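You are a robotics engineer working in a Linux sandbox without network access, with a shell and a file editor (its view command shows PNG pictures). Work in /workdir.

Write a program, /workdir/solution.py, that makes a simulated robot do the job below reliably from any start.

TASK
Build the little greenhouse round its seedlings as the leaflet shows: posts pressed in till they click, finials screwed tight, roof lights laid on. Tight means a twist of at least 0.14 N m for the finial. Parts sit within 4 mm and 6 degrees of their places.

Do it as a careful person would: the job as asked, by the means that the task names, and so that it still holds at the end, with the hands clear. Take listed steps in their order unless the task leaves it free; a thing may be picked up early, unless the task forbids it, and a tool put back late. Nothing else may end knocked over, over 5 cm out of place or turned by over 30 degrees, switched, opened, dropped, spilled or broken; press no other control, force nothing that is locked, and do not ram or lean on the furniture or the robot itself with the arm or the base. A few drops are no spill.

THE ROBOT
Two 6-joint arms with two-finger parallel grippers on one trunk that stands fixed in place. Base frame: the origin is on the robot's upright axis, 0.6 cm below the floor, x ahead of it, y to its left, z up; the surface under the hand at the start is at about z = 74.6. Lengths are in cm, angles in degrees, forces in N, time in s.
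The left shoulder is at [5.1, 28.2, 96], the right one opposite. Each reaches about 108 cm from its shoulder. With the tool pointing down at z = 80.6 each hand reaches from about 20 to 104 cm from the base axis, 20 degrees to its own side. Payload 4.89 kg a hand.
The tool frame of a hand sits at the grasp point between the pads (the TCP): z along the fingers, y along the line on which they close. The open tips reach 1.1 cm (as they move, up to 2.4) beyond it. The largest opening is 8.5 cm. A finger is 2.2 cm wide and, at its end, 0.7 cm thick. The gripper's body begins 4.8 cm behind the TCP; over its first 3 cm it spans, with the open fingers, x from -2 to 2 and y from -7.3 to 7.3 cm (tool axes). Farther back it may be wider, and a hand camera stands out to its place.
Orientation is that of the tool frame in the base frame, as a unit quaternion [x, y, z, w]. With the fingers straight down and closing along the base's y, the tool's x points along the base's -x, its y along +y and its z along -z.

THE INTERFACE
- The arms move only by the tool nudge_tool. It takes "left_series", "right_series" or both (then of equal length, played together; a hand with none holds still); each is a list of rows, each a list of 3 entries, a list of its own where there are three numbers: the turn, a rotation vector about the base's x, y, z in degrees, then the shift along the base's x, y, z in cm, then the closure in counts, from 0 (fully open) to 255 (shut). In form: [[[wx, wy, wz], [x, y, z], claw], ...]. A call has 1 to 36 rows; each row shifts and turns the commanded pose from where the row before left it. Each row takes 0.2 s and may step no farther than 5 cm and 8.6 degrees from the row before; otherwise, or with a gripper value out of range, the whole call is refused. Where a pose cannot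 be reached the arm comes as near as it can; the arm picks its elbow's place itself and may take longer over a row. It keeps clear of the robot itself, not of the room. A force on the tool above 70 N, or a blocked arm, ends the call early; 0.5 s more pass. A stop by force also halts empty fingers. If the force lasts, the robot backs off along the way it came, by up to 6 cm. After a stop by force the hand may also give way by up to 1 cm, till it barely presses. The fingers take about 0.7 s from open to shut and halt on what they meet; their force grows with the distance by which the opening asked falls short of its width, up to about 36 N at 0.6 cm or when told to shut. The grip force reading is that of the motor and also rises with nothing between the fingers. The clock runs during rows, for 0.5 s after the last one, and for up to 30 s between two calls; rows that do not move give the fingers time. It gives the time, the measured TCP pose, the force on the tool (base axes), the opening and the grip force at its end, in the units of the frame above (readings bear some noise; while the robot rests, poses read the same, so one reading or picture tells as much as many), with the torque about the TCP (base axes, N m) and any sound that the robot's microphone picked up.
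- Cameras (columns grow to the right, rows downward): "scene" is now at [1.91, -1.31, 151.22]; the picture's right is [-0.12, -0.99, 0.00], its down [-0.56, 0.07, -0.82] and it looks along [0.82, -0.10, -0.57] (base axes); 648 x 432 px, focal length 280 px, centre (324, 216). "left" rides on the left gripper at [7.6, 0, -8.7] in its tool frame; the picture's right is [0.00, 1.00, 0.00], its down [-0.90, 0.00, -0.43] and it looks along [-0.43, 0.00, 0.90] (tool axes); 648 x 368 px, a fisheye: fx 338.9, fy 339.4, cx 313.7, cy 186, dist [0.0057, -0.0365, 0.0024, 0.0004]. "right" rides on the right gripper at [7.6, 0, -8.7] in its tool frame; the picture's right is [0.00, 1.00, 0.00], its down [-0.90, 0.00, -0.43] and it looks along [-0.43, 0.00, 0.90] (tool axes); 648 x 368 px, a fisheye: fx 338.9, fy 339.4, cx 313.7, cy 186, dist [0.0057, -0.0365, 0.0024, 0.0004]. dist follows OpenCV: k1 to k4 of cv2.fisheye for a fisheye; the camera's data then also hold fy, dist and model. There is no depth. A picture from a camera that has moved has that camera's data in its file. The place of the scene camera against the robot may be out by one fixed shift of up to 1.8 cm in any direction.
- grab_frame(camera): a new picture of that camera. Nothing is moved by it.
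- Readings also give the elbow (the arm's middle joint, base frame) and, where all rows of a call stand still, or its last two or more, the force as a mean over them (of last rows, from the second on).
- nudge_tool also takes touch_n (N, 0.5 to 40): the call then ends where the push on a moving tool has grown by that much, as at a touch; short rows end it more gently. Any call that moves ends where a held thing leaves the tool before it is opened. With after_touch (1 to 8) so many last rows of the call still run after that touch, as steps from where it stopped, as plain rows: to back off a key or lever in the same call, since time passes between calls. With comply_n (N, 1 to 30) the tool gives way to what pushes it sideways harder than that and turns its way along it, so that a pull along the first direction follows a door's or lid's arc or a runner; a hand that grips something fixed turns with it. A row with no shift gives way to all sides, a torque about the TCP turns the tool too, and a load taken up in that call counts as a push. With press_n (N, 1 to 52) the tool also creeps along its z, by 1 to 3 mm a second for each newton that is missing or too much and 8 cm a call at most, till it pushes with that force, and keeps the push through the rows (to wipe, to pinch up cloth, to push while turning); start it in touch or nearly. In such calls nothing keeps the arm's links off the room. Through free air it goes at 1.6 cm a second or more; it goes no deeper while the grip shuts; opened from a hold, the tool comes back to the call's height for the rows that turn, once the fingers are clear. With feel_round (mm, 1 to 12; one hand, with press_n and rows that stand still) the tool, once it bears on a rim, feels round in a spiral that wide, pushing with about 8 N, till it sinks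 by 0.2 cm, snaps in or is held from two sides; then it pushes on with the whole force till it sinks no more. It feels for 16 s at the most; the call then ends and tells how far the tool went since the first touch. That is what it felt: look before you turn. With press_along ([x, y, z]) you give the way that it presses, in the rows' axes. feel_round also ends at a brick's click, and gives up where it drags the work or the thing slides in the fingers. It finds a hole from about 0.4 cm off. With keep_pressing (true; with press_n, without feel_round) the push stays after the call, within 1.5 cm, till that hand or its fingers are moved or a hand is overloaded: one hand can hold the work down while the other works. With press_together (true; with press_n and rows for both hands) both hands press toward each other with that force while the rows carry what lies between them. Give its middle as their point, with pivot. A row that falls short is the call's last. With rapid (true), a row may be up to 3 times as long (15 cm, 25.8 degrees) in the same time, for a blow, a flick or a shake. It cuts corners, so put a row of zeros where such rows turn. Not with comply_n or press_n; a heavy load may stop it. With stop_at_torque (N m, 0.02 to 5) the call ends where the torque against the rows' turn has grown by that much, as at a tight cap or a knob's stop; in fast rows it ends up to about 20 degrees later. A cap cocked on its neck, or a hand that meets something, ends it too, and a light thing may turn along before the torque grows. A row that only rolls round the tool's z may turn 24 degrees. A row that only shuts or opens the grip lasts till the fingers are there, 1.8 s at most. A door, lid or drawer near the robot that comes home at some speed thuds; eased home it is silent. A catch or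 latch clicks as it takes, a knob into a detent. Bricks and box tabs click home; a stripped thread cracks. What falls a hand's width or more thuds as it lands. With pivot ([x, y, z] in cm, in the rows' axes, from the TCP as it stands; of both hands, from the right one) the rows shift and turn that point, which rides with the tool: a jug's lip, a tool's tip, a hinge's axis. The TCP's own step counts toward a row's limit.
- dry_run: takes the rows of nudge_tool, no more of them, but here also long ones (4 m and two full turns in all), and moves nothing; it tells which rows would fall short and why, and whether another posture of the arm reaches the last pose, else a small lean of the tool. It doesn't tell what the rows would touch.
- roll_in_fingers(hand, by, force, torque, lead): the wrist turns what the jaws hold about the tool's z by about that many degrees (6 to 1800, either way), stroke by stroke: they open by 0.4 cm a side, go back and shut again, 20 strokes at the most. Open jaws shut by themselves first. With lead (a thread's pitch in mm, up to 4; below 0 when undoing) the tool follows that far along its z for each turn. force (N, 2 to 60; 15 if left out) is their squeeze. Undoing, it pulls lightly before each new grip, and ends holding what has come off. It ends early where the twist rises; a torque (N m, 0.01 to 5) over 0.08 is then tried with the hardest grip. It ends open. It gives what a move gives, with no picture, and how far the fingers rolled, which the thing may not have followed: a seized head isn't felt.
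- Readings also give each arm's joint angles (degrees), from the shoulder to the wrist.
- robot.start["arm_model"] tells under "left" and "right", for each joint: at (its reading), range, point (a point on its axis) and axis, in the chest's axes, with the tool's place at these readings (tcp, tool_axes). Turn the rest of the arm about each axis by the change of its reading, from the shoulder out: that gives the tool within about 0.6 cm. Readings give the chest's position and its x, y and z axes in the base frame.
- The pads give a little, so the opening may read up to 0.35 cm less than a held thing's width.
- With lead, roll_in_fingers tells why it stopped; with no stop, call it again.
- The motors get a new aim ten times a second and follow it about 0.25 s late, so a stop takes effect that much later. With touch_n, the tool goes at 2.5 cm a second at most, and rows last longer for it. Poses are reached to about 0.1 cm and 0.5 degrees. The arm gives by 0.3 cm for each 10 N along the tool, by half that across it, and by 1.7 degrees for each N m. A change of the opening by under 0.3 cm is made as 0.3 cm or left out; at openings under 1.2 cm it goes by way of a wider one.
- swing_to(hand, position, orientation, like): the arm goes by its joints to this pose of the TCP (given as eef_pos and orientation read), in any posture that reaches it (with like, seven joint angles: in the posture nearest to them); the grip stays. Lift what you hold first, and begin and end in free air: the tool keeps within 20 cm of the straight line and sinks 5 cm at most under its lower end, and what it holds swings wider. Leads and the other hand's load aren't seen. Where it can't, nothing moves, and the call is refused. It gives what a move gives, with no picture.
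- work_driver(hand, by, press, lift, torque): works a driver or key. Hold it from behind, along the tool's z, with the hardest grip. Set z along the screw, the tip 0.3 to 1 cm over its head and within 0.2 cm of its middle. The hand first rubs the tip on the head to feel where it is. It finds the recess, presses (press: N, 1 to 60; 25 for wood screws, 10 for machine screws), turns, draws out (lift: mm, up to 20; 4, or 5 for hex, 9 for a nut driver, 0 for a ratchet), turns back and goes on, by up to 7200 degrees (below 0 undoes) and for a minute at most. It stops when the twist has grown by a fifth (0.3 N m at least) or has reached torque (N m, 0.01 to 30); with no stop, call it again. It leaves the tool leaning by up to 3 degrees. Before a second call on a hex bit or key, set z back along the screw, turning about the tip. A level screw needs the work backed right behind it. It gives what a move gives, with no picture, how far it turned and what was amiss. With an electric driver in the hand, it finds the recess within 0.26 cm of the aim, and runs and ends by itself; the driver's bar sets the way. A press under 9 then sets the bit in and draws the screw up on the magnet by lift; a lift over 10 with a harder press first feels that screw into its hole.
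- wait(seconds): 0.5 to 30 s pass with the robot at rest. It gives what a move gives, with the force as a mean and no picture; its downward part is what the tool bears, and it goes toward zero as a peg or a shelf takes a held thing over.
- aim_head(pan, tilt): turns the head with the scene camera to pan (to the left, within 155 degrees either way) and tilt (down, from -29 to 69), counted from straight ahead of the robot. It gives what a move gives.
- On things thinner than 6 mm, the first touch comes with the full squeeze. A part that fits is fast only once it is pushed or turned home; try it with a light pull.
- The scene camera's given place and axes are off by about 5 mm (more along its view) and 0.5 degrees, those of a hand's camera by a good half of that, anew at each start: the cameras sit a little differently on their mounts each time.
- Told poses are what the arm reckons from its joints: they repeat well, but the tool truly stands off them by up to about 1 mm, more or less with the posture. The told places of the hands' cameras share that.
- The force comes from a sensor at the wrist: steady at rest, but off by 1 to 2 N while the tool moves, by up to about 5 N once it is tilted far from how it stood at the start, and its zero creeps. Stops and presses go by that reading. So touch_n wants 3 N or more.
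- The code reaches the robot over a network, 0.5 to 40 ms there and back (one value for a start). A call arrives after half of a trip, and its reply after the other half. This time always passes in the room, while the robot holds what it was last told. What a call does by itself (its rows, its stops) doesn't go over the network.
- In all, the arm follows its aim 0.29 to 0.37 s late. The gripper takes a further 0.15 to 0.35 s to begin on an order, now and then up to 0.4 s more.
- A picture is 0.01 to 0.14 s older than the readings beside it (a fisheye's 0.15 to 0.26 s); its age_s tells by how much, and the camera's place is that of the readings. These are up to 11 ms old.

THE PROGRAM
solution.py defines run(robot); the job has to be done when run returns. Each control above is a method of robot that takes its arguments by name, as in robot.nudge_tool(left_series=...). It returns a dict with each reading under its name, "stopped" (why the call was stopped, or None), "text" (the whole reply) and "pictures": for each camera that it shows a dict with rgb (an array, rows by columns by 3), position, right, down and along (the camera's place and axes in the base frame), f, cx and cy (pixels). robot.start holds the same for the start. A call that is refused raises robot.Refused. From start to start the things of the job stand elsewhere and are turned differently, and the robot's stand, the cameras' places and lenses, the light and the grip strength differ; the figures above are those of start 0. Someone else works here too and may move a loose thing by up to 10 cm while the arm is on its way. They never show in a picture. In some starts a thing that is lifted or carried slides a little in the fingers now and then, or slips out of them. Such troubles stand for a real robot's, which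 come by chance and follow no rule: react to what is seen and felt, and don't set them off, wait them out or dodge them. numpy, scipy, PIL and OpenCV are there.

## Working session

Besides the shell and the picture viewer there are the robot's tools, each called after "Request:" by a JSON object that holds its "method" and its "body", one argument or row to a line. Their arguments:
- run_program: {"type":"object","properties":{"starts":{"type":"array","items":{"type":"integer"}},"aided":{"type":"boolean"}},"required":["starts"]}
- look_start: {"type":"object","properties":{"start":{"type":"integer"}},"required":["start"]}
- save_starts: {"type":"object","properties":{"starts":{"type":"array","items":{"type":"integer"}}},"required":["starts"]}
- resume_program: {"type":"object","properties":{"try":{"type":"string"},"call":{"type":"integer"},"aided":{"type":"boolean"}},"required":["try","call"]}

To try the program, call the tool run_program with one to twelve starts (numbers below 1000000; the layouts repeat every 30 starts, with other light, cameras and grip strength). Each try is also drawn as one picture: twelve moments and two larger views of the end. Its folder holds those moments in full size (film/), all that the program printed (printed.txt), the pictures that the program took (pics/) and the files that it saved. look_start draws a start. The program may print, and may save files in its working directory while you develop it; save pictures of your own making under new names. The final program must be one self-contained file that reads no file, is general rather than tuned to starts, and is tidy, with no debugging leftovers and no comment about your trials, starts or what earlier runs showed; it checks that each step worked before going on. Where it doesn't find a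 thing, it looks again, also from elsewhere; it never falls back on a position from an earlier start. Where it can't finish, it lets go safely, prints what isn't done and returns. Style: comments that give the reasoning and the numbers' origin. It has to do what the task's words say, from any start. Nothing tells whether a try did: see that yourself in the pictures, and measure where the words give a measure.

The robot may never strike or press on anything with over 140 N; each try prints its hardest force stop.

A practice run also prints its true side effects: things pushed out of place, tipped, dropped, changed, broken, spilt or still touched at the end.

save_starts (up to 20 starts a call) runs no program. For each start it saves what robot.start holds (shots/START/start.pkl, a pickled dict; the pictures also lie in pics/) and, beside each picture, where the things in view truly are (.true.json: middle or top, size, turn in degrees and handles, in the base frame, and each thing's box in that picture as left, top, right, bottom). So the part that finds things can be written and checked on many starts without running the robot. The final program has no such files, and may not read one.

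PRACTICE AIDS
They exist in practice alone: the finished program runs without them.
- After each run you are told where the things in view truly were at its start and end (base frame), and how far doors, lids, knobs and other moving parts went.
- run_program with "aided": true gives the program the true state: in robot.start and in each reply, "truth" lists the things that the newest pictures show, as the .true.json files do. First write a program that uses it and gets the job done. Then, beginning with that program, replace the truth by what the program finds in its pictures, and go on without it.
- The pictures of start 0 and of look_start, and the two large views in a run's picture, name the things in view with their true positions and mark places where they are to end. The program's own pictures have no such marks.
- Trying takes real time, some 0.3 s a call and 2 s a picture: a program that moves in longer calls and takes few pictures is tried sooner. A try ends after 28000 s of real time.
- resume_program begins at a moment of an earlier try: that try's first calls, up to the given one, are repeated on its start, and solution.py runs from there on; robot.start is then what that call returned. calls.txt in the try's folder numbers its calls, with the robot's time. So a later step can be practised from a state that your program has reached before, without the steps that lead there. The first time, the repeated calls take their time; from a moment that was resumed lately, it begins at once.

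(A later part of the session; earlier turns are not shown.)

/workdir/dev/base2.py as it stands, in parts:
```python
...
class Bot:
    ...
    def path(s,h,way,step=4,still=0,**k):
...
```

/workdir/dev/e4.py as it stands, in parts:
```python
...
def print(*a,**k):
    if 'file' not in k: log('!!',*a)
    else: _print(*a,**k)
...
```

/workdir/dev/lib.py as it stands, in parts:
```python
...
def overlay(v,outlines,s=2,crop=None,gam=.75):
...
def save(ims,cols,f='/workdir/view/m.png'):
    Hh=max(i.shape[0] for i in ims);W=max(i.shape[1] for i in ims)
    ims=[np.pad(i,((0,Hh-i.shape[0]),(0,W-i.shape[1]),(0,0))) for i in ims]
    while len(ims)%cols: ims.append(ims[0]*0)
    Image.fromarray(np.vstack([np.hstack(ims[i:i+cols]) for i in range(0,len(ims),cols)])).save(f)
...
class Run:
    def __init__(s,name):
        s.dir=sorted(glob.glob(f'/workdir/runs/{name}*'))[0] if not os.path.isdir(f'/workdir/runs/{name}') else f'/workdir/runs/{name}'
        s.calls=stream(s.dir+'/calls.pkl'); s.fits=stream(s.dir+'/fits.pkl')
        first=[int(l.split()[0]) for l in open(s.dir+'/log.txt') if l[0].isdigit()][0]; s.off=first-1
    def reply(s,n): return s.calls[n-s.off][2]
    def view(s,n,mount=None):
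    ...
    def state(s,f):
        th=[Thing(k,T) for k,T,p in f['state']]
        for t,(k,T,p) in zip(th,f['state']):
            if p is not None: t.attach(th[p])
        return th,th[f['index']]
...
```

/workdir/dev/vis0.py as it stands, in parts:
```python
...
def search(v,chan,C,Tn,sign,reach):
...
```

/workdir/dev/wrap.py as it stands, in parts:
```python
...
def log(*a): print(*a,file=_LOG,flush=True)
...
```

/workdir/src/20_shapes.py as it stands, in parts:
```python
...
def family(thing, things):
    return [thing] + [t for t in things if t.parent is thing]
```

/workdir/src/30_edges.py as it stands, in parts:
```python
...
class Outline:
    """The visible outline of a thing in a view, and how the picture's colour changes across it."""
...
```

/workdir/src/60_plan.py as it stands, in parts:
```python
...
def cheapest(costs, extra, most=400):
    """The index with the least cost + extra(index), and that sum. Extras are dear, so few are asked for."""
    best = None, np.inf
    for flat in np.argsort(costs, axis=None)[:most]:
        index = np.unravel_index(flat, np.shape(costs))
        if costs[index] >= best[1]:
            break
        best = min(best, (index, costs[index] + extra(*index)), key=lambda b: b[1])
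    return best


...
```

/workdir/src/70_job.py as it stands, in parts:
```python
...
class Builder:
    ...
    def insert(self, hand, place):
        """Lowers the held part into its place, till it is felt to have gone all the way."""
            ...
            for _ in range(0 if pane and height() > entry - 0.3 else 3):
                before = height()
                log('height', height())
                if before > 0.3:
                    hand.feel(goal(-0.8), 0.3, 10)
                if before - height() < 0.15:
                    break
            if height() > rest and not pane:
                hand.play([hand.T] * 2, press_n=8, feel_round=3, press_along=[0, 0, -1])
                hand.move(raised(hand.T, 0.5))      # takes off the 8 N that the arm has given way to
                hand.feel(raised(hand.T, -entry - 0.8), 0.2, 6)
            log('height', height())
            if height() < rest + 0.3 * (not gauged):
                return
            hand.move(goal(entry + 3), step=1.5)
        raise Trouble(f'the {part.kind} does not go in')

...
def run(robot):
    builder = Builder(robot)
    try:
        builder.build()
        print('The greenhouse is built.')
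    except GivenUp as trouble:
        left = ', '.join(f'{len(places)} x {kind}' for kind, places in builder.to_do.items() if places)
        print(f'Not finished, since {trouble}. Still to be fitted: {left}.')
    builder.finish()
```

Request:
{"method": "run_program", "body": {
  "starts": [0,3,5,6,9,12,13,14,15,16,18,19],
  "aided": true
}}

```text
start 0: the program ran to its end; ended at 1326 s after 622 calls; force stops 0; side effects: none; picture: runs/016_start0/film.png
truly, at the start (base frame, cm): greenhouse plinth middle [82.2, -7.6, 75.8], turned -176.0 degrees; potted seedling middle [64.5, -14.6, 77.7], turned -169.0 degrees; potted seedling middle [71.3, -30.1, 77.7], turned 173.0 degrees; potted seedling middle [69.9, -44.1, 77.7], turned 88.0 degrees; potted seedling middle [62.9, -32.9, 77.7], turned -105.0 degrees; potted seedling middle [62.9, -41.1, 77.7], turned -147.0 degrees; long pane middle [97.9, 24.9, 80.2], turned -90.0 degrees; short pane middle [88.9, 25.0, 80.2], turned -90.0 degrees; long pane middle [93.4, 24.9, 80.2], turned -90.0 degrees; short pane middle [84.4, 25.0, 80.2], turned -90.0 degrees; gable middle [92.0, 44.0, 77.9], turned -122.0 degrees; roof light middle [80.8, -30.9, 76.0], turned 86.0 degrees; gable middle [64.6, 28.0, 77.9], turned 150.0 degrees; roof light middle [98.3, -32.9, 76.0], turned 177.0 degrees; ridge beam middle [66.1, 5.2, 75.1], turned -97.0 degrees; corner post middle [73.7, 30.5, 81.2], turned -85.0 degrees
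truly, at the end (base frame, cm): greenhouse plinth middle [80.2, -1.7, 75.8], turned -86.0 degrees; potted seedling middle [80.3, -1.7, 78.9], turned -165.0 degrees; potted seedling middle [83.4, -7.5, 78.9], turned 117.0 degrees; potted seedling middle [77.9, -8.0, 78.9], turned 122.0 degrees; potted seedling middle [82.5, 4.4, 78.9], turned -41.0 degrees; potted seedling middle [77.0, 4.0, 78.9], turned -144.0 degrees; long pane middle [73.8, -2.2, 82.0], turned -86.0 degrees; short pane middle [81.0, -11.5, 82.0], turned 4.0 degrees; long pane middle [86.4, -1.2, 82.0], turned -86.0 degrees; short pane middle [79.4, 8.0, 82.0], turned 4.0 degrees; gable middle [79.4, 8.1, 90.3], turned -86.0 degrees; roof light middle [85.1, -1.2, 90.5], turned 95.0 degrees; gable middle [80.9, -11.5, 90.3], turned 95.0 degrees; roof light middle [75.2, -1.9, 90.5], turned -85.0 degrees; ridge beam middle [80.2, -1.7, 92.3], turned 95.0 degrees; corner post middle [73.1, 7.5, 81.8], turned -85.0 degrees

start 3: the program ran to its end; ended at 1188 s after 543 calls; force stops 0; side effects: none; picture: runs/016_start3/film.png
truly, at the start (base frame, cm): greenhouse plinth middle [77.7, -15.1, 75.5], turned -83.0 degrees; potted seedling middle [94.4, -25.8, 77.4], turned 56.0 degrees; potted seedling middle [59.4, -43.3, 77.4], turned 176.0 degrees; potted seedling middle [74.2, -42.1, 77.4], turned -11.0 degrees; potted seedling middle [69.8, -33.4, 77.4], turned -52.0 degrees; potted seedling middle [68.5, -55.9, 77.4], turned 167.0 degrees; long pane middle [94.3, 14.1, 79.9], turned -85.0 degrees; short pane middle [85.3, 13.2, 79.9], turned -85.0 degrees; long pane middle [89.8, 13.7, 79.9], turned -85.0 degrees; short pane middle [80.9, 12.8, 79.9], turned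 -85.0 degrees; gable middle [60.8, 14.6, 77.6], turned 6.0 degrees; roof light middle [82.6, -41.5, 75.7], turned -91.0 degrees; gable middle [67.2, 16.2, 77.6], turned -1.0 degrees; roof light middle [95.0, -45.5, 75.7], turned 87.0 degrees; ridge beam middle [63.0, -20.8, 74.8], turned 92.0 degrees; corner post middle [73.1, 19.9, 80.9], turned -89.0 degrees
truly, at the end (base frame, cm): greenhouse plinth middle [69.8, -11.2, 75.5], turned -99.0 degrees; potted seedling middle [68.0, -4.9, 78.6], turned -163.0 degrees; potted seedling middle [69.9, -11.2, 78.6], turned -148.0 degrees; potted seedling middle [71.8, -17.6, 78.6], turned -33.0 degrees; potted seedling middle [66.2, -16.7, 78.6], turned -33.0 degrees; potted seedling middle [73.5, -5.7, 78.6], turned -146.0 degrees; long pane middle [63.6, -10.3, 81.7], turned -99.0 degrees; short pane middle [71.3, -1.6, 81.7], turned -9.0 degrees; long pane middle [76.1, -12.1, 81.7], turned -99.0 degrees; short pane middle [68.4, -21.0, 81.7], turned -9.0 degrees; gable middle [68.4, -20.9, 90.0], turned -98.0 degrees; roof light middle [64.9, -10.4, 90.2], turned -98.0 degrees; gable middle [71.2, -1.6, 90.0], turned -99.0 degrees; roof light middle [74.7, -11.9, 90.2], turned 82.0 degrees; ridge beam middle [69.8, -11.2, 92.0], turned 82.0 degrees; corner post middle [65.0, -0.6, 81.5], turned -98.0 degrees

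start 5: the program ran to its end; ended at 1163 s after 515 calls; force stops 0; side effects: none; picture: runs/016_start5/film.png
truly, at the start (base frame, cm): greenhouse plinth middle [78.4, -4.2, 74.7], turned -85.0 degrees; potted seedling middle [101.0, -37.9, 76.6], turned -168.0 degrees; potted seedling middle [94.6, -50.1, 76.6], turned 172.0 degrees; potted seedling middle [74.4, -32.7, 76.6], turned 115.0 degrees; potted seedling middle [74.2, -50.2, 76.6], turned -32.0 degrees; potted seedling middle [66.0, -22.6, 76.6], turned -147.0 degrees; long pane middle [94.7, 24.0, 79.0], turned -89.0 degrees; short pane middle [85.7, 23.9, 79.0], turned -89.0 degrees; long pane middle [90.2, 23.9, 79.0], turned -89.0 degrees; short pane middle [81.2, 23.9, 79.0], turned -89.0 degrees; gable middle [58.2, 33.4, 76.8], turned 8.0 degrees; roof light middle [87.6, -35.2, 74.9], turned -86.0 degrees; gable middle [66.6, 17.5, 76.8], turned -170.0 degrees; roof light middle [98.5, -17.0, 74.9], turned 91.0 degrees; ridge beam middle [63.9, -6.3, 74.0], turned -84.0 degrees; corner post middle [71.8, 33.7, 80.1], turned -85.0 degrees
truly, at the end (base frame, cm): greenhouse plinth middle [78.4, -4.2, 74.7], turned -84.0 degrees; potted seedling middle [75.0, 1.5, 77.8], turned -177.0 degrees; potted seedling middle [80.6, 2.1, 77.8], turned -135.0 degrees; potted seedling middle [76.2, -10.4, 77.8], turned 140.0 degrees; potted seedling middle [81.6, -9.9, 77.8], turned -40.0 degrees; potted seedling middle [78.3, -4.2, 77.8], turned -125.0 degrees; long pane middle [72.1, -4.8, 80.8], turned -84.0 degrees; short pane middle [79.3, -13.9, 80.8], turned 6.0 degrees; long pane middle [84.7, -3.5, 80.8], turned -85.0 degrees; short pane middle [77.5, 5.5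, 80.8], turned 6.0 degrees; gable middle [77.5, 5.6, 89.2], turned 95.0 degrees; roof light middle [73.4, -4.5, 89.4], turned -84.0 degrees; gable middle [79.4, -13.9, 89.2], turned -85.0 degrees; roof light middle [83.3, -3.6, 89.4], turned 96.0 degrees; ridge beam middle [78.4, -4.2, 91.2], turned -84.0 degrees; corner post middle [71.2, 5.0, 80.7], turned -84.0 degrees

start 6: the program ran to its end; ended at 1207 s after 561 calls; force stops 0; side effects: none; picture: runs/016_start6/film.png
truly, at the start (base frame, cm): greenhouse plinth middle [81.5, -10.7, 75.7], turned 63.0 degrees; potted seedling middle [73.0, -29.9, 77.6], turned -97.0 degrees; potted seedling middle [75.0, -37.4, 77.6], turned -55.0 degrees; potted seedling middle [75.3, -48.3, 77.6], turned -10.0 degrees; potted seedling middle [75.4, -57.0, 77.6], turned -3.0 degrees; potted seedling middle [66.6, -36.9, 77.6], turned 90.0 degrees; long pane middle [96.2, 20.2, 80.1], turned -100.0 degrees; short pane middle [87.3, 21.7, 80.1], turned -100.0 degrees; long pane middle [91.7, 20.9, 80.1], turned -100.0 degrees; short pane middle [82.9, 22.4, 80.1], turned -100.0 degrees; gable middle [64.3, 29.6, 77.8], turned 180.0 degrees; roof light middle [83.2, -38.4, 75.9], turned -90.0 degrees; gable middle [68.9, 21.4, 77.8], turned -6.0 degrees; roof light middle [92.1, -39.3, 75.9], turned -89.0 degrees; ridge beam middle [61.9, -7.1, 75.0], turned -96.0 degrees; corner post middle [75.5, 25.2, 81.1], turned -94.0 degrees
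truly, at the end (base frame, cm): greenhouse plinth middle [71.4, -7.0, 75.7], turned 77.0 degrees; potted seedling middle [75.5, -1.7, 78.8], turned -93.0 degrees; potted seedling middle [70.1, -0.6, 78.8], turned -83.0 degrees; potted seedling middle [67.3, -12.2, 78.8], turned 23.0 degrees; potted seedling middle [72.8, -13.5, 78.8], turned -15.0 degrees; potted seedling middle [71.5, -7.0, 78.8], turned 123.0 degrees; long pane middle [65.3, -5.6, 81.9], turned -103.0 degrees; short pane middle [69.2, -16.5, 81.9], turned -14.0 degrees; long pane middle [77.5, -8.4, 81.9], turned -103.0 degrees; short pane middle [73.7, 2.6, 81.9], turned -13.0 degrees; gable middle [69.1, -16.5, 90.2], turned 77.0 degrees; roof light middle [76.2, -8.2, 90.4], turned -104.0 degrees; gable middle [73.7, 2.5, 90.2], turned 76.0 degrees; roof light middle [66.6, -6.0, 90.4], turned -104.0 degrees; ridge beam middle [71.5, -6.9, 92.2], turned -104.0 degrees; corner post middle [67.5, 4.0, 81.7], turned -103.0 degrees

start 9: the program ran to its end; ended at 1157 s after 527 calls; force stops 0; side effects: none; picture: runs/016_start9/film.png
truly, at the start (base frame, cm): greenhouse plinth middle [81.5, 1.9, 75.5], turned -85.0 degrees; potted seedling middle [69.4, -38.1, 77.4], turned -20.0 degrees; potted seedling middle [63.9, -11.9, 77.4], turned -10.0 degrees; potted seedling middle [83.1, -16.4, 77.4], turned 90.0 degrees; potted seedling middle [61.3, -24.6, 77.4], turned -12.0 degrees; potted seedling middle [60.6, -42.2, 77.4], turned 157.0 degrees; long pane middle [98.4, 28.8, 79.8], turned -86.0 degrees; short pane middle [89.5, 28.2, 79.8], turned -86.0 degrees; long pane middle [94.0, 28.5, 79.8], turned -86.0 degrees; short pane middle [85.0, 27.9,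 79.8], turned -86.0 degrees; gable middle [72.0, 40.1, 77.5], turned -87.0 degrees; roof light middle [78.7, -34.7, 75.7], turned -99.0 degrees; gable middle [71.4, 26.5, 77.5], turned 0.0 degrees; roof light middle [97.9, -38.6, 75.7], turned -130.0 degrees; ridge beam middle [67.1, 3.6, 74.8], turned 77.0 degrees; corner post middle [77.6, 34.0, 80.9], turned -93.0 degrees
truly, at the end (base frame, cm): greenhouse plinth middle [81.5, 1.9, 75.5], turned -86.0 degrees; potted seedling middle [78.4, 7.7, 78.6], turned -16.0 degrees; potted seedling middle [81.5, 1.9, 78.6], turned -6.0 degrees; potted seedling middle [83.9, 8.1, 78.6], turned 109.0 degrees; potted seedling middle [84.7, -3.8, 78.6], turned 7.0 degrees; potted seedling middle [79.2, -4.2, 78.6], turned -170.0 degrees; long pane middle [75.3, 1.5, 81.6], turned -86.0 degrees; short pane middle [80.9, 11.7, 81.6], turned 4.0 degrees; long pane middle [87.8, 2.4, 81.6], turned -86.0 degrees; short pane middle [82.2, -7.9, 81.6], turned 4.0 degrees; gable middle [82.2, -7.8, 90.0], turned -86.0 degrees; roof light middle [76.6, 1.7, 90.1], turned -86.0 degrees; gable middle [80.9, 11.7, 90.0], turned 94.0 degrees; roof light middle [86.5, 2.3, 90.1], turned -86.0 degrees; ridge beam middle [81.6, 1.9, 91.9], turned -86.0 degrees; corner post middle [87.1, 12.1, 81.5], turned -177.0 degrees

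start 12: the program ran to its end; ended at 1219 s after 578 calls; force stops 0; side effects: none; picture: runs/016_start12/film.png
truly, at the start (base frame, cm): greenhouse plinth middle [82.0, 2.1, 75.7], turned -175.0 degrees; potted seedling middle [71.8, -25.6, 77.6], turned 34.0 degrees; potted seedling middle [93.5, -17.2, 77.6], turned -71.0 degrees; potted seedling middle [69.6, -50.0, 77.6], turned 75.0 degrees; potted seedling middle [80.8, -11.7, 77.6], turned 52.0 degrees; potted seedling middle [64.4, -23.6, 77.6], turned -10.0 degrees; long pane middle [96.8, 22.1, 80.0], turned -97.0 degrees; short pane middle [87.9, 23.2, 80.0], turned -97.0 degrees; long pane middle [92.4, 22.7, 80.0], turned -97.0 degrees; short pane middle [83.4, 23.8, 80.0], turned -97.0 degrees; gable middle [64.6, 14.9, 77.8], turned 4.0 degrees; roof light middle [83.8, -33.4, 75.9], turned -96.0 degrees; gable middle [69.1, 23.0, 77.8], turned 11.0 degrees; roof light middle [96.3, -33.3, 75.9], turned -99.0 degrees; ridge beam middle [66.7, -7.0, 75.0], turned -86.0 degrees; corner post middle [75.5, 34.9, 81.1], turned -88.0 degrees
truly, at the end (base frame, cm): greenhouse plinth middle [72.0, 2.0, 75.7], turned -175.0 degrees; potted seedling middle [66.3, -1.4, 78.8], turned 54.0 degrees; potted seedling middle [77.7, 5.2, 78.8], turned -21.0 degrees; potted seedling middle [65.8, 4.2, 78.8], turned 35.0 degrees; potted seedling middle [78.2, -0.4, 78.8], turned -5.0 degrees; long pane middle [71.4, 8.3, 81.8], turned 5.0 degrees; short pane middle [62.2, 1.1, 81.8], turned -85.0 degrees; long pane middle [72.5, -4.3, 81.8], turned 5.0 degrees; short pane middle [81.7, 2.8, 81.8], turned -85.0 degrees; gable middle [62.3, 1.1, 90.2], turned 5.0 degrees;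 roof light middle [72.4, -3.0, 90.3], turned -175.0 degrees; gable middle [81.7, 2.8, 90.2], turned 4.0 degrees; roof light middle [71.5, 6.9, 90.3], turned 5.0 degrees; ridge beam middle [72.0, 1.9, 92.1], turned -175.0 degrees; corner post middle [81.2, 9.1, 81.7], turned -175.0 degrees; corner post middle [61.7, 7.4, 81.7], turned -85.0 degrees

start 13: the program ran to its end; ended at 823 s after 495 calls; force stops 0; side effects: none; picture: runs/016_start13/film.png
truly, at the start (base frame, cm): greenhouse plinth middle [82.8, -14.2, 75.8], turned -4.0 degrees; potted seedling middle [80.6, -33.3, 77.7], turned 127.0 degrees; potted seedling middle [66.0, -35.6, 77.7], turned -40.0 degrees; potted seedling middle [69.8, -53.1, 77.7], turned -9.0 degrees; potted seedling middle [58.3, -38.0, 77.7], turned 12.0 degrees; potted seedling middle [66.1, -44.8, 77.7], turned 132.0 degrees; long pane middle [98.7, 11.9, 80.1], turned -91.0 degrees; short pane middle [89.7, 12.2, 80.1], turned -91.0 degrees; long pane middle [94.2, 12.0, 80.1], turned -91.0 degrees; short pane middle [85.2, 12.3, 80.1], turned -91.0 degrees; gable middle [73.0, 13.9, 77.9], turned 171.0 degrees; roof light middle [77.8, -48.9, 76.0], turned 83.0 degrees; gable middle [87.1, 28.0, 77.9], turned 94.0 degrees; roof light middle [95.0, -49.7, 76.0], turned 27.0 degrees; ridge beam middle [61.4, -13.5, 75.1], turned -100.0 degrees; corner post middle [78.4, 15.7, 81.2], turned -95.0 degrees
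truly, at the end (base frame, cm): greenhouse plinth middle [78.7, -16.2, 75.8], turned -19.0 degrees; potted seedling middle [85.4, -15.5, 78.9], turned 136.0 degrees; potted seedling middle [74.1, -11.6, 78.9], turned -57.0 degrees; potted seedling middle [72.2, -16.8, 78.9], turned 46.0 degrees; potted seedling middle [83.5, -20.8, 78.9], turned -50.0 degrees; potted seedling middle [78.9, -16.1, 78.9], turned 157.0 degrees; long pane middle [80.8, -10.2, 81.9], turned -19.0 degrees; short pane middle [75.3, 22.1, 76.7], turned -128.0 degrees; long pane middle [76.6, -22.1, 81.9], turned -19.0 degrees; short pane middle [88.0, -19.4, 81.9], turned 71.0 degrees; gable middle [73.0, 13.6, 77.9], turned 171.0 degrees; roof light middle [77.8, -48.9, 76.0], turned 83.0 degrees; gable middle [87.1, 28.0, 77.9], turned 94.0 degrees; roof light middle [95.0, -49.7, 76.0], turned 27.0 degrees; ridge beam middle [61.4, -13.5, 75.1], turned -100.0 degrees; corner post middle [71.6, -7.0, 81.8], turned -109.0 degrees

start 14: the program ran to its end; ended at 1168 s after 532 calls; force stops 0; side effects: none; picture: runs/016_start14/film.png
truly, at the start (base frame, cm): greenhouse plinth middle [80.1, 5.1, 75.4], turned 110.0 degrees; potted seedling middle [74.6, -14.6, 77.3], turned -178.0 degrees; potted seedling middle [68.7, -19.7, 77.3], turned 10.0 degrees; potted seedling middle [68.0, -28.6, 77.3], turned -15.0 degrees; potted seedling middle [67.6, -43.2, 77.3], turned 177.0 degrees; potted seedling middle [92.8, -14.4, 77.3], turned -93.0 degrees; long pane middle [95.4, 33.1, 79.7], turned -88.0 degrees; short pane middle [86.4, 32.7, 79.7], turned -88.0 degrees; long pane middle [90.9, 32.9, 79.7], turned -88.0 degrees; short pane middle [81.9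, 32.5, 79.7], turned -88.0 degrees; gable middle [60.8, 42.0, 77.5], turned -1.0 degrees; roof light middle [83.6, -23.6, 75.6], turned -82.0 degrees; gable middle [65.7, 30.9, 77.5], turned 7.0 degrees; roof light middle [95.3, -29.6, 75.6], turned 92.0 degrees; ridge beam middle [63.6, 4.6, 74.7], turned -78.0 degrees; corner post middle [74.9, 40.1, 80.8], turned -87.0 degrees
truly, at the end (base frame, cm): greenhouse plinth middle [77.8, 6.3, 75.4], turned 95.0 degrees; potted seedling middle [81.1, 0.6, 78.5], turned -173.0 degrees; potted seedling middle [77.8, 6.3, 78.5], turned -1.0 degrees; potted seedling middle [75.5, 0.1, 78.5], turned 5.0 degrees; potted seedling middle [80.1, 12.5, 78.5], turned -135.0 degrees; potted seedling middle [74.5, 12.1, 78.5], turned -118.0 degrees; long pane middle [71.5, 5.8, 81.5], turned -85.0 degrees; short pane middle [78.5, -3.5, 81.5], turned -175.0 degrees; long pane middle [84.0, 6.9, 81.5], turned -85.0 degrees; short pane middle [77.0, 16.1, 81.5], turned -175.0 degrees; gable middle [77.0, 16.1, 89.9], turned -86.0 degrees; roof light middle [72.8, 6.1, 90.1], turned -85.0 degrees; gable middle [78.6, -3.5, 89.9], turned -85.0 degrees; roof light middle [82.8, 6.8, 90.1], turned 95.0 degrees; ridge beam middle [77.7, 6.4, 91.9], turned -85.0 degrees; corner post middle [72.3, -4.0, 81.4], turned -176.0 degrees

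start 15: the program ran to its end; ended at 1240 s after 549 calls; force stops 0; side effects: none; picture: runs/016_start15/film.png
truly, at the start (base frame, cm): greenhouse plinth middle [87.0, -7.1, 75.1], turned -177.0 degrees; potted seedling middle [102.0, -49.2, 77.0], turned -2.0 degrees; potted seedling middle [75.0, -31.6, 77.0], turned -59.0 degrees; potted seedling middle [84.2, -55.8, 77.0], turned 101.0 degrees; potted seedling middle [78.2, -23.2, 77.0], turned 165.0 degrees; potted seedling middle [75.8, -52.8, 77.0], turned -65.0 degrees; long pane middle [96.1, 20.9, 79.4], turned -88.0 degrees; short pane middle [87.1, 20.5, 79.4], turned -88.0 degrees; long pane middle [91.6, 20.7, 79.4], turned -88.0 degrees; short pane middle [82.6, 20.3, 79.4], turned -88.0 degrees; gable middle [65.5, 15.0, 77.2], turned 3.0 degrees; roof light middle [85.2, -40.3, 75.3], turned -79.0 degrees; gable middle [70.1, 19.7, 77.2], turned 3.0 degrees; roof light middle [100.3, -31.4, 75.3], turned -82.0 degrees; ridge beam middle [64.4, -13.9, 74.4], turned -80.0 degrees; corner post middle [74.5, 25.6, 80.5], turned -84.0 degrees
truly, at the end (base frame, cm): greenhouse plinth middle [73.2, -9.2, 75.1], turned -176.0 degrees; potted seedling middle [79.0, -6.1, 78.2], turned 63.0 degrees; potted seedling middle [67.1, -6.8, 78.2], turned -114.0 degrees; potted seedling middle [79.4, -11.6, 78.2], turned 150.0 degrees; potted seedling middle [67.4, -12.4, 78.2], turned 169.0 degrees; potted seedling middle [73.3, -9.1, 78.2], turned -30.0 degrees; long pane middle [72.8, -2.9, 81.2], turned 4.0 degrees; short pane middle [63.4, -9.8, 81.2], turned -86.0 degrees; long pane middle [73.6, -15.5, 81.2], turned 4.0 degrees; short pane middle [83.0, -8.5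, 81.2], turned 94.0 degrees; gable middle [83.0, -8.5, 89.6], turned 4.0 degrees; roof light middle [73.7, -14.1, 89.7], turned -176.0 degrees; gable middle [63.5, -9.8, 89.6], turned 4.0 degrees; roof light middle [72.9, -4.2, 89.7], turned 4.0 degrees; ridge beam middle [73.1, -9.2, 91.5], turned -176.0 degrees; corner post middle [63.0, -3.5, 81.1], turned -87.0 degrees

start 16: the program ran to its end; ended at 1223 s after 554 calls; force stops 0; side effects: none; picture: runs/016_start16/film.png
truly, at the start (base frame, cm): greenhouse plinth middle [80.6, 12.5, 75.4], turned -82.0 degrees; potted seedling middle [97.6, 4.3, 77.3], turned 14.0 degrees; potted seedling middle [76.0, -10.0, 77.3], turned 147.0 degrees; potted seedling middle [69.7, -23.4, 77.3], turned -24.0 degrees; potted seedling middle [82.3, -39.8, 77.3], turned 68.0 degrees; potted seedling middle [66.8, -13.0, 77.3], turned -50.0 degrees; long pane middle [94.6, 36.2, 79.7], turned -88.0 degrees; short pane middle [85.6, 35.8, 79.7], turned -88.0 degrees; long pane middle [90.1, 36.0, 79.7], turned -88.0 degrees; short pane middle [81.1, 35.6, 79.7], turned -88.0 degrees; gable middle [61.9, 41.3, 77.5], turned 8.0 degrees; roof light middle [87.4, -19.4, 75.6], turned -87.0 degrees; gable middle [66.9, 37.2, 77.5], turned 6.0 degrees; roof light middle [106.0, -16.3, 75.6], turned -167.0 degrees; ridge beam middle [63.3, 9.9, 74.7], turned 86.0 degrees; corner post middle [71.1, 45.0, 80.8], turned -79.0 degrees
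truly, at the end (base frame, cm): greenhouse plinth middle [80.5, 12.3, 75.4], turned -82.0 degrees; potted seedling middle [76.9, 17.9, 78.5], turned 21.0 degrees; potted seedling middle [84.1, 6.8, 78.5], turned 156.0 degrees; potted seedling middle [78.5, 6.0, 78.5], turned -121.0 degrees; potted seedling middle [82.4, 18.6, 78.5], turned 118.0 degrees; potted seedling middle [80.5, 12.3, 78.5], turned -28.0 degrees; long pane middle [74.2, 11.5, 81.5], turned -82.0 degrees; short pane middle [79.2, 22.0, 81.5], turned -172.0 degrees; long pane middle [86.8, 13.2, 81.5], turned 98.0 degrees; short pane middle [81.8, 2.6, 81.5], turned -172.0 degrees; gable middle [81.8, 2.6, 89.9], turned 97.0 degrees; roof light middle [85.5, 13.0, 90.1], turned -82.0 degrees; gable middle [79.3, 22.0, 89.9], turned -83.0 degrees; roof light middle [75.6, 11.7, 90.1], turned -82.0 degrees; ridge beam middle [80.5, 12.4, 91.9], turned 98.0 degrees; corner post middle [75.5, 1.8, 81.4], turned -173.0 degrees

start 18: the program ran to its end; ended at 1208 s after 538 calls; force stops 0; side effects: none; picture: runs/016_start18/film.png
truly, at the start (base frame, cm): greenhouse plinth middle [81.7, -10.8, 74.7], turned -82.0 degrees; potted seedling middle [100.0, -33.4, 76.6], turned -70.0 degrees; potted seedling middle [96.8, -20.8, 76.6], turned 61.0 degrees; potted seedling middle [76.3, -29.8, 76.6], turned -93.0 degrees; potted seedling middle [76.9, -42.0, 76.6], turned -21.0 degrees; potted seedling middle [66.6, -33.0, 76.6], turned -70.0 degrees; long pane middle [98.4, 20.2, 79.0], turned -96.0 degrees; short pane middle [89.5, 21.1, 79.0], turned -96.0 degrees; long pane middle [93.9, 20.6, 79.0], turned -96.0 degrees; short pane middle [85.0, 21.5, 79.0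], turned -96.0 degrees; gable middle [65.1, 17.7, 76.8], turned -12.0 degrees; roof light middle [85.0, -40.2, 74.9], turned -88.0 degrees; gable middle [71.0, 19.4, 76.8], turned 3.0 degrees; roof light middle [98.4, -54.1, 74.9], turned 92.0 degrees; ridge beam middle [67.8, -17.4, 74.0], turned -91.0 degrees; corner post middle [76.2, 23.2, 80.1], turned -85.0 degrees
truly, at the end (base frame, cm): greenhouse plinth middle [72.0, -8.8, 74.7], turned -82.0 degrees; potted seedling middle [68.3, -3.2, 77.8], turned 90.0 degrees; potted seedling middle [73.9, -2.5, 77.8], turned 84.0 degrees; potted seedling middle [72.1, -8.8, 77.8], turned -70.0 degrees; potted seedling middle [70.1, -15.2, 77.8], turned 14.0 degrees; potted seedling middle [75.7, -14.3, 77.8], turned -91.0 degrees; long pane middle [65.7, -9.7, 80.8], turned -82.0 degrees; short pane middle [73.4, -18.5, 80.8], turned 8.0 degrees; long pane middle [78.2, -7.8, 80.8], turned -82.0 degrees; short pane middle [70.6, 0.9, 80.8], turned 8.0 degrees; gable middle [73.4, -18.5, 89.2], turned -81.0 degrees; roof light middle [76.9, -8.0, 89.3], turned -82.0 degrees; gable middle [70.6, 0.9, 89.2], turned -81.0 degrees; roof light middle [67.1, -9.6, 89.3], turned -82.0 degrees; ridge beam middle [72.0, -8.7, 91.1], turned -81.0 degrees; corner post middle [64.3, 0.0, 80.7], turned -82.0 degrees

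start 19: the program ran to its end; ended at 1322 s after 638 calls; force stops 0; side effects: none; picture: runs/016_start19/film.png
truly, at the start (base frame, cm): greenhouse plinth middle [86.5, -3.0, 74.8], turned 18.0 degrees; potted seedling middle [69.3, -23.5, 76.7], turned 98.0 degrees; potted seedling middle [77.9, -32.4, 76.7], turned -56.0 degrees; potted seedling middle [66.4, -31.1, 76.7], turned 44.0 degrees; potted seedling middle [88.4, -44.9, 76.7], turned -106.0 degrees; potted seedling middle [75.0, -41.4, 76.7], turned -98.0 degrees; long pane middle [98.0, 29.8, 79.2], turned -95.0 degrees; short pane middle [89.1, 30.6, 79.2], turned -95.0 degrees; long pane middle [93.6, 30.2, 79.2], turned -95.0 degrees; short pane middle [84.6, 31.0, 79.2], turned -95.0 degrees; gable middle [66.6, 19.7, 76.9], turned -8.0 degrees; roof light middle [88.0, -29.5, 75.0], turned -87.0 degrees; gable middle [71.2, 27.3, 76.9], turned 3.0 degrees; roof light middle [101.2, -28.7, 75.0], turned -73.0 degrees; ridge beam middle [67.1, -4.9, 74.1], turned -85.0 degrees; corner post middle [76.1, 37.2, 80.2], turned -90.0 degrees
truly, at the end (base frame, cm): greenhouse plinth middle [76.9, 1.4, 74.8], turned 47.0 degrees; potted seedling middle [78.9, 7.8, 77.9], turned -155.0 degrees; potted seedling middle [77.0, 1.4, 77.9], turned -39.0 degrees; potted seedling middle [83.1, 3.9, 77.9], turned 48.0 degrees; potted seedling middle [70.8, -1.2, 77.9], turned -119.0 degrees; potted seedling middle [75.0, -4.9, 77.9], turned -36.0 degrees; long pane middle [72.3, 5.7, 81.0], turned 47.0 degrees; short pane middle [83.6, 8.5, 81.0], turned -43.0 degrees; long pane middle [81.5, -2.9, 81.0], turned 47.0 degrees; short pane middle [70.2, -5.8, 81.0], turned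 -43.0 degrees; gable middle [83.5, 8.6, 89.3], turned -133.0 degrees; roof light middle [80.5, -2.0, 89.5], turned -133.0 degrees; gable middle [70.2, -5.8, 89.3], turned 46.0 degrees; roof light middle [73.2, 4.8, 89.5], turned 47.0 degrees; ridge beam middle [76.9, 1.4, 91.3], turned -133.0 degrees; corner post middle [79.0, 12.8, 80.9], turned 137.0 degrees
```

```bash
cd /workdir && cat > dev/sum.py <<'E'
# sum.py RUNPREFIX: troubles, screwing, gauge stats
import sys,glob,re,collections,numpy as np
G=collections.defaultdict(list); Hh=collections.defaultdict(list)
for d in sorted(glob.glob(f'/workdir/runs/{sys.argv[1]}*'),key=lambda d:int(d.split('start')[-1])):
    L=open(d+'/log.txt').read().split('\n'); n=0; out=[]; kind=None; last=None; deg=0; fr=[]; insp=collections.Counter()
    for l in L:
        if l[:1].isdigit(): n=int(l.split()[0])
        if l.startswith('>> install'): kind=re.match(r'>> install ([a-z ]*) \[',l)[1]; deg=0; k=0
        if l.startswith('gauge'): G[kind].append((float(l.split()[-1]),d.split('start')[-1],n))
        if l.startswith('height'): last=float(l.split()[1])
        if l.startswith('>> let_go') and last is not None: Hh[kind].append(last); last=None
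        if l.startswith('inspect'):
            k+=1
            if k>1: out.append(f'{n}:relook {kind}')
        if 'feel_round' in l: out.append(f'{n}:feel_round {kind} {last:.2f}')
        if 'thud' in l or 'crack' in l: out.append(f'{n}:'+l[l.index('heard'):][:20])
        m=re.search(r'fingers rolled: (-?[\d.]+)',l)
        if m:
            deg+=float(m[1])
            if 'stopped' in l: out.append('%d%s'%(deg,'T' if 'asked for' in l else l[l.index('stopped'):]))
        if l.startswith('!!'): out.append(f'{n}:'+l[3:].replace('; trying again','').replace('The greenhouse is built.','BUILT').replace('the ','')[:110])
    print(d.split('start')[-1],' | '.join(out))
for k in Hh:
    g=np.array([a[0] for a in G[k]] or [0]); h=np.array(Hh[k])
    print('%-10s gauge %.2f..%.2f..%.2f final %.2f..%.2f..%.2f'%(k,g.min(),np.median(g),g.max(),h.min(),np.median(h),h.max()),[('%.2f'%a,b,c) for a,b,c in G[k] if abs(a)>.3])
E
python dev/sum.py 016
```

```text
0 55:pot is not where it was | 163:relook pot | 165:relook pot | 361:long pane does not go in | 2133T | 569:feel_round finial 0.87 | 2163T | 621:BUILT
3 115:relook pot | 117:relook pot | 182:feel_round post 0.93 | 2134T | 2162T | 542:BUILT
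5 68:pot is not where it was | 115:relook pot | 354:feel_round gable 0.67 | 2143T | 2168T | 514:BUILT
6 117:pot is not where it was | 394:feel_round gable 0.98 | 418:feel_round gable 0.76 | 468:feel_round finial 0.87 | 2128T | 2157T | 560:BUILT
9 2136T | 2166T | 526:BUILT
12 420:feel_round gable 0.82 | 448:feel_round gable 0.79 | 2178T | 2164T | 577:BUILT
13 372:short pane has slipped out | 383:short pane is not where it was | 409:short pane is not where it was | 433:a short pane is not seen | 461:short pane has moved | 470:fingers have missed short pane; giving up | 470:Not finished, since fingers have missed short pane. Still to be fitted: 1 x short pane, 2 x gable, 1 x beam, 2
14 103:relook pot | 105:relook pot | 160:post has slid in fingers | 384:feel_round gable 0.68 | 2136T | 2166T | 531:BUILT
15 90:relook pot | 152:relook pot | 234:feel_round post 1.07 | 423:feel_round gable 0.74 | 2177T | 2151T | 548:BUILT
16 2156T | 2159T | 472:fingers meet something above roof light | 485:fingers meet something above roof light | 498:fingers meet something above roof light | 553:BUILT
18 94:relook pot | 115:relook pot | 2142T | 486:feel_round finial 0.83 | 2172T | 537:BUILT
19 120:relook pot | 391:short pane has slipped out | 414:plinth is not where it was | 429:short pane is not where it was | 481:feel_round gable 0.72 | 509:feel_round gable 0.79 | 2172T | 2137T | 637:BUILT
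pot        gauge 0.00..0.00..0.00 final -0.21..-0.00..0.21 []
post       gauge -0.28..-0.13..0.07 final -0.17..0.12..0.30 []
long pane  gauge -0.13..0.06..0.39 final -0.21..-0.02..9.47 [('0.39', '0', 315)]
short pane gauge -0.17..0.01..0.45 final -0.19..-0.04..0.06 [('0.45', '16', 301)]
gable      gauge -0.09..0.10..0.54 final -0.29..-0.03..0.28 [('0.54', '0', 487), ('0.40', '5', 375), ('0.36', '16', 384)]
beam       gauge -0.11..-0.05..0.11 final 0.00..0.07..0.13 []
finial     gauge -0.26..-0.09..0.17 final 0.56..0.68..0.74 []
roof light gauge 0.00..0.00..0.00 final -0.24..-0.02..0.21 []
```

```bash
cd /workdir
cat > dev/seg.sh <<'E'
#!/bin/bash
awk -v a=$2 -v b=$3 '/^[0-9]/{n=$1} n>=a && n<=b' /workdir/runs/$1/log.txt | grep -av '^[0-9]* look' | sed -e 's/+- \[[^]]*\]//' -e "s/{'touch_n': \([0-9]*\)}/tn\1/" -e 's/stopped in row \([0-9]*\) ([a-z]* hand): /r\1 /' -e 's/  */ /g' -e 's/\[ /[/g' -e 's/, / /g' -e 's/ T \[[^]]*\]//' -e 's/ t [0-9.]* p/ p/' -e 's/nudge //' -e 's/share //' | cut -c1-${4:-150}
E
chmod +x dev/seg.sh; dev/seg.sh 016_start13 362 384; echo; dev/seg.sh 016_start19 388 430 | grep -a '!!\|fit\|>>\|left the'
```

```text
362 l 8 [4.52 -15.93 -3.05] 0 p [86.53 5.0 105.54] F [-0.5 -0.3 -1.2] w 8.52
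 fit 359 pane rack [-0.66 -0.26 0. 0. 0. 0.58] 0.94/0.93 of 419
 fit 359 gable [-0.04 0.02 0. 0. 0. -0. ] 0.79/0.78 of 355
## checkpoint 363 w
>> install short pane [9.8 0. 2.4]|90
>> grasp short pane[91.06 12.66 75.26] left tilt 0 cost 2.1
364 l 12 [3.94 9.87 -12.84] 201 p [90.48 14.91 92.72] F [0.5 -1.1 -1.0] w 1.76
 fit 365 short pane [-0.17 0.26 0. 0.79 -0.1 0.02] 0.83/0.18 of 133
366 l 3 [0.05 0.17 -3.52] 201 p [90.56 15.07 89.2] F [0.0 -1.0 -0.8] w 1.76
 fit 367 short pane [-0.02 0.03 0. 0.17 0.02 -0.16] 1.00/1.00 of 126
368 l 2 [-0.02 0.03 -0. ] 201 p [90.56 15.07 89.19] F [0.4 -0.8 -0.7] w 1.76
369 l 12 [-0.02 0.03 -4.49] 201 tn4 p [90.5 15.04 84.78] F [0.1 -0.7 -0.3] w 1.76
370 l 1 [0. 0. 0.] 255 p [90.5 15.08 84.75] F [0.2 -0.5 0.1] w 0.4
371 l 4 [0. 0. 4.5] 255 p [90.48 15.07 89.26] F [-0.1 -0.5 -1.7] w 0.4
>> insert [9.8 0. 2.4]|-90
372 l 16 [-20.44 -25.91 10.17] 255 p [85.89 12.37 101.22] F [0.1 -0.9 -0.7] w 0.0 r6 the held thing left the tool; the commanded pose is now the measu
!! the short pane has slipped out; trying again
373 wait r 0 {'seconds': 0.5} p [37.9 -31.97 106.01] F [0.7 0.4 1.3] w 8.52
>> let_go 
374 l 1 [0. 0. 0.] 225 p [85.88 12.37 101.24] F [-0.4 -0.8 -1.1] w 1.0
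375 l 5 [-0.75 0.28 4.5 ] 225 p [85.11 12.63 105.73] F [0.2 -0.8 -0.8] w 1.0
>> find_again short pane[86.46 10.15 74.55]
376 l 13 [-4.47 -2.48 2.52] 0 p [80.64 10.15 108.21] F [0.6 -0.7 -1.3] w 8.52
378 l 6 [-6.04 8. 0.42] 0 p [74.63 18.2 108.65] F [0.1 -0.6 0.5] w 8.52
380 l 9 [7.24 -16.05 -1.92] 0 p [81.82 2.06 106.68] F [0.1 -0.2 -1.3] w 8.52
 fit 377 short pane [0.13 -0.45 0. 0. 0. -0.41] 0.15/0.05 of 400
 fit 377 short pane [0.45 -1.21 0. 0. 0. 5.71] 0.30/0.04 of 388
 fit 377 short pane [0.11 0.19 0. 0. 0. -0.35] 0.33/0.28 of 183
 fit 377 short pane [0.83 -0.08 0. 0. 0. -1.16] 0.15/0.09 of 259
 fit 377 short pane [0.41 -0.32 0. 0. 0. -0.11] 0.26/0.21 of 395
 fit 377 short pane [0.08 0.02 0. 0. 0. -0.69] 0.02/0.01 of 364
 fit 377 short pane [-0.06 0.79 0. 0. 0. 1. ] 0.11/0.04 of 366
 fit 377 gable [-0.27 0.03 0. 0. 0. 0.43] 0.62/0.55 of 273
 fit 377 gable [-0.29 0.03 0. 0. 0. 0.47] 0.63/0.52 of 272
 fit 377 gable [0.06 0.06 0. 0. 0. -0.14] 0.76/0.68 of 457
 fit 377 gable [0.06 0.06 0. 0. 0. -0.15] 0.75/0.67 of 457
>> install short pane [9.8 0. 2.4]|90
>> grasp short pane[72.25 16.88 74.55] left tilt 0 cost 0.5
382 l 11 [-11.23 16.33 -14.67] 201 p [70.64 18.39 92.1] F [0.7 -0.5 -1.0] w 1.8
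 fit 383 short pane [-0. -0.21 0. 0. 0. -1.41] 0.06/0.06 of 141
 fit 383 short pane [-0.61 -0.98 0. 0. 0. 5.7 ] 0.48/0.56 of 109
!! the short pane is not where it was; trying again
>> find_again short pane[72.25 16.88 74.55]
384 l 8 [-1.25 -1.51 16.53] 0 p [69.41 16.92 108.65] F [0.2 -1.3 -1.7] w 8.52

391 l 4 [0. 0. 4.5] 255 p [82.96 30.85 88.24] F [0.0 -0.6 -0.8] w 0.0 r4 the held thing left the tool; the commanded pose is now the measured one
!! the short pane has slipped out; trying again
>> let_go 
>> find_again short pane[83.52 28.73 74.34]
 fit 396 short pane [-0.7 -0.15 -0.24 -3.91 0.38 -0.33] 0.93/0.89 of 485
 fit 396 gable [-0.02 0.01 0. 0. 0. 0.21] 0.84/0.83 of 315
 fit 396 finial [0.01 -0.03 0. 0. 0. 0. ] 0.79/0.79 of 165
 fit 396 finial [0.06 0.01 0. 0. 0. -0.01] 0.84/0.84 of 165
>> install short pane [-9.8 0. 2.4]|90
>> grasp short pane[83.84 28.09 74.11] left tilt 0 cost 0.5
 fit 402 short pane [-0. 0.07 0. 0. 0. -0.18] 0.81/0.34 of 131
 fit 404 short pane [-0.04 -0.02 0. 0. 0. 0.15] 0.99/0.99 of 125
>> insert [-9.8 0. 2.4]|90
 fit 412 short pane held [-0.01 0.01 0.04 -0.41 0.86 0.09] 0.90/0.87 of 97
 fit 412 plinth [-0.02 0.2 -0. 0. 0. -0.71] 0.39/0.29 of 543
 fit 412 plinth [-0.01 0.22 -0.02 0. 0. -0.85] 0.40/0.27 of 544
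 fit 414 plinth [-0.04 0.09 0. 0. 0. 0.24] 0.36/0.33 of 548
 fit 414 plinth [-0.06 0.09 0.07 0. 0. 0.24] 0.37/0.25 of 550
!! the plinth is not where it was; trying again
>> put_down [83.8 28.04 74.1 ]|104 pane rack[90.13 30.27 73.72]
>> let_go pane rack[90.13 30.27 73.72]
>> find_again plinth[77.13 1.18 73.65]
 fit 423 plinth [-0.04 -0.01 0. 0. 0. -0.27] 0.71/0.68 of 1855
 fit 423 plinth [-0.04 -0.01 0. 0. 0. -0.28] 0.71/0.67 of 1855
 fit 423 finial [-0.25 0.1 0. 0. 0. 0.01] 0.87/0.86 of 68
>> install short pane [-9.8 0. 2.4]|90
>> grasp short pane[83.8 28.04 74.1 ] left tilt 0 cost 0.5
 fit 429 short pane [0.03 -0.33 0. 0. 0. 0.38] 0.19/0.07 of 131
 fit 429 short pane [0.71 -0.58 0. 0. 0. 0.52] 0.31/0.18 of 131
!! the short pane is not where it was; trying again
>> find_again short pane[83.8 28.04 74.1 ]
```

```bash
cd /workdir && cat > dev/vm.py <<'E'
# vm.py run:n run:n ... overlays from several runs
import sys; sys.path.insert(0,'/workdir/dev')
from lib import *
ims=[]; R={}
for a in sys.argv[1:]:
    name,n,*z=a.split(':'); n=int(n); r=R[name]=R.get(name) or Run(name)
    v=r.view(n); os_=[]; fs=[f for f in r.fits if n in f['ns']]
    if z and z[0]!='z': fs=[f for f in fs if f['state'][f['index']][0].startswith(z[0])]
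    if fs:
        th,_=r.state(fs[-1])
        for i in {f['index'] for f in fs}: th[i].T=max([f for f in fs if f['index']==i],key=lambda f:f['share'])['after']
        for i in {f['index'] for f in fs}: os_+=[Outline(v,t,th,4) for t in family(th[i],th) if t is th[i] or t.kind!='pot']
    ims.append(overlay(v,os_,1.15,(500,400) if z else None))
save(ims,min(3 if z else 2,len(ims)))
E
python dev/vm.py 016_start19:412 016_start19:414 016_start14:160 016_start13:379; dev/seg.sh 016_start14 150 161 | grep -a 'fit\|gauge'; dev/seg.sh 016_start0 308 380 | grep -a 'fit\|gauge\|height\|TOUCH\|>>' | cut -c1-120
```

```text
 fit 150 post [0.11 -0. 0. -0.02 -0.15 0.15] 0.69/0.62 of 75
 fit 150 post [0.7 0.03 0. 0.12 -3.61 0.78] 0.79/0.64 of 73
 fit 156 post held [0.04 -0.02 0.06 -0.08 0.11 0.01] 0.47/0.29 of 97
 fit 156 post held [-0.11 -0.01 -0.1 -0.12 2.25 0.01] 0.40/0.34 of 101
 fit 156 post held [-0.04 -0.02 -0.06 -0.05 1.65 0.01] 0.37/0.31 of 101
 fit 156 post held [0. -0.02 -0.01 -0.05 0.88 0.01] 0.37/0.32 of 98
 fit 156 post held [0.3 -0.03 -0.3 0.01 6.23 0.05] 0.60/0.39 of 104
 fit 156 plinth [-0.05 -0.05 0.01 0. 0. -0.05] 0.97/0.92 of 74
 fit 160 post held [0.01 -0.02 0. -0.11 0.17 -0. ] 0.27/0.09 of 100
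 fit 160 post held [0.05 -0.02 -0.01 -0.23 5.29 -0.09] 0.45/0.38 of 106
>> insert [0. 6.3 2.4]|0
 fit 313 long pane held [-0.14 0.02 -0.06 -0.11 2.15 0.09] 0.97/0.97 of 82
 fit 313 plinth [0.11 -0.04 0.01 0. 0. 0.16] 0.73/0.56 of 298
 fit 313 plinth [0.12 -0.04 0.01 0. 0. 0.15] 0.72/0.54 of 296
315 l 14 [-0. -0.03 -1.97] 255 tn4 p [72.78 3.49 96.82] F [0.7 0.3 0.2] w 0.41 r10 TOUCH
gauge long pane 0.3907374237013812
 fit 317 long pane held [0.01 0.02 0. -0.06 -0.37 0.06] 0.92/0.92 of 87
 fit 317 plinth [0.03 0.03 0.02 0. 0. -0.18] 0.69/0.49 of 320
 fit 317 plinth [0.05 0.05 0.06 0. 0. -0.26] 0.68/0.48 of 319
326 l 3 [-0.01 -0.07 -0.3 ] 255 tn4 p [73.47 3.56 96.32] F [0.5 -2.9 0.7] w 0.41 r3 TOUCH
327 l 18 [-0.06 -0.13 -8.96] 255 tn8 p [73.47 3.55 96.32] F [0.5 -3.3 0.1] w 0.41 r3 TOUCH
height 9.465494370450685
328 l 35 [-0.06 -0.13 -10.26] 255 tn10 p [73.48 3.55 96.32] F [0.2 -3.0 0.5] w 0.41 r4 TOUCH
height 9.465664771958316
 fit 330 long pane held [0.02 -0.02 0. -0.07 -0.03 0.11] 1.00/1.00 of 81
 fit 330 plinth [0.04 0.07 0.02 0. 0. -0.15] 0.74/0.52 of 315
 fit 330 plinth [0.06 0.09 0.06 0. 0. -0.2 ] 0.72/0.49 of 315
332 l 14 [-0.03 -0. -2.02] 255 tn4 p [72.79 3.55 96.79] F [0.5 0.3 0.1] w 0.41 r14 TOUCH
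gauge long pane -0.0665352306405822
 fit 334 long pane held [0.01 -0.01 0. 0.04 -0.22 0.01] 0.96/0.97 of 83
 fit 334 plinth [-0.05 -0.03 0.01 0. 0. -0.03] 0.72/0.60 of 315
 fit 334 plinth [-0.05 -0.03 0.01 0. 0. -0.03] 0.73/0.60 of 315
343 l 3 [-0.01 -0.13 -0.39] 255 tn4 p [73.46 3.57 96.3] F [0.4 -1.0 -0.1] w 0.41 r3 TOUCH
344 l 18 [-0.02 -0.11 -8.98] 255 tn8 p [73.46 3.56 96.3] F [0.6 -1.2 0.4] w 0.41 r3 TOUCH
height 9.459431692900282
345 l 35 [-0.02 -0.1 -10.28] 255 tn10 p [73.46 3.58 96.3] F [0.5 -1.4 1.1] w 0.41 r4 TOUCH
height 9.459431692900282
 fit 347 long pane held [0.02 0.02 0. 0.01 -0.25 0.06] 0.97/0.97 of 83
 fit 347 plinth [0.05 0.01 -0.01 0. 0. -0.03] 0.73/0.55 of 318
 fit 347 plinth [0.04 0. -0.03 0. 0. -0.02] 0.77/0.58 of 317
349 l 14 [0.01 0.04 -2.05] 255 tn4 p [72.72 3.55 96.8] F [0.6 0.7 0.1] w 0.41 r13 TOUCH
gauge long pane 0.03878332477245294
 fit 351 long pane held [-0.01 0.01 -0. -0.01 -0.2 0.06] 0.92/0.93 of 87
 fit 351 plinth [0. -0.01 0. 0. 0. 0.07] 0.65/0.53 of 315
 fit 351 plinth [0. -0.01 0.01 0. 0. 0.06] 0.65/0.53 of 314
359 l 18 [-0.02 -0.09 -8.98] 255 tn8 p [73.42 3.56 96.3] F [0.3 -3.0 0.7] w 0.41 r3 TOUCH
height 9.449525151233587
360 l 35 [-0.02 -0.07 -10.26] 255 tn10 p [73.45 3.56 96.31] F [0.1 -2.7 0.2] w 0.41 r4 TOUCH
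height 9.467261106100693
>> put_down [96.4 27.16 75.21]|109 pane rack[89.94 24.91 74.62]
366 l 8 [-0.06 0.01 -1.07] 255 tn4 p [94.55 32.66 85.04] F [1.2 -0.5 0.9] w 0.41 r8 TOUCH
>> let_go pane rack[89.94 24.91 74.62]
>> install long pane [0. 6.3 2.4]|0
>> grasp long pane[96.4 27.16 75.21] left tilt 0 cost 2.1
 fit 370 long pane [-0.14 -0.06 0. 2.48 0.36 0.25] 0.77/0.75 of 84
 fit 370 long pane [-0.38 -0.04 0. 2.57 1.86 0.14] 0.68/0.17 of 89
 fit 372 long pane [0.21 0.11 0. 0.8 -0.28 0.16] 0.94/0.93 of 77
>> insert [0. 6.3 2.4]|0
 fit 379 long pane held [-0.03 0.02 -0.01 -0.11 -0.01 0.1 ] 0.89/0.88 of 84
 fit 379 plinth [0.07 0.04 -0.02 0. 0. -0.22] 0.66/0.43 of 300
 fit 379 plinth [0.05 0.02 -0.06 0. 0. -0.21] 0.67/0.42 of 300
```

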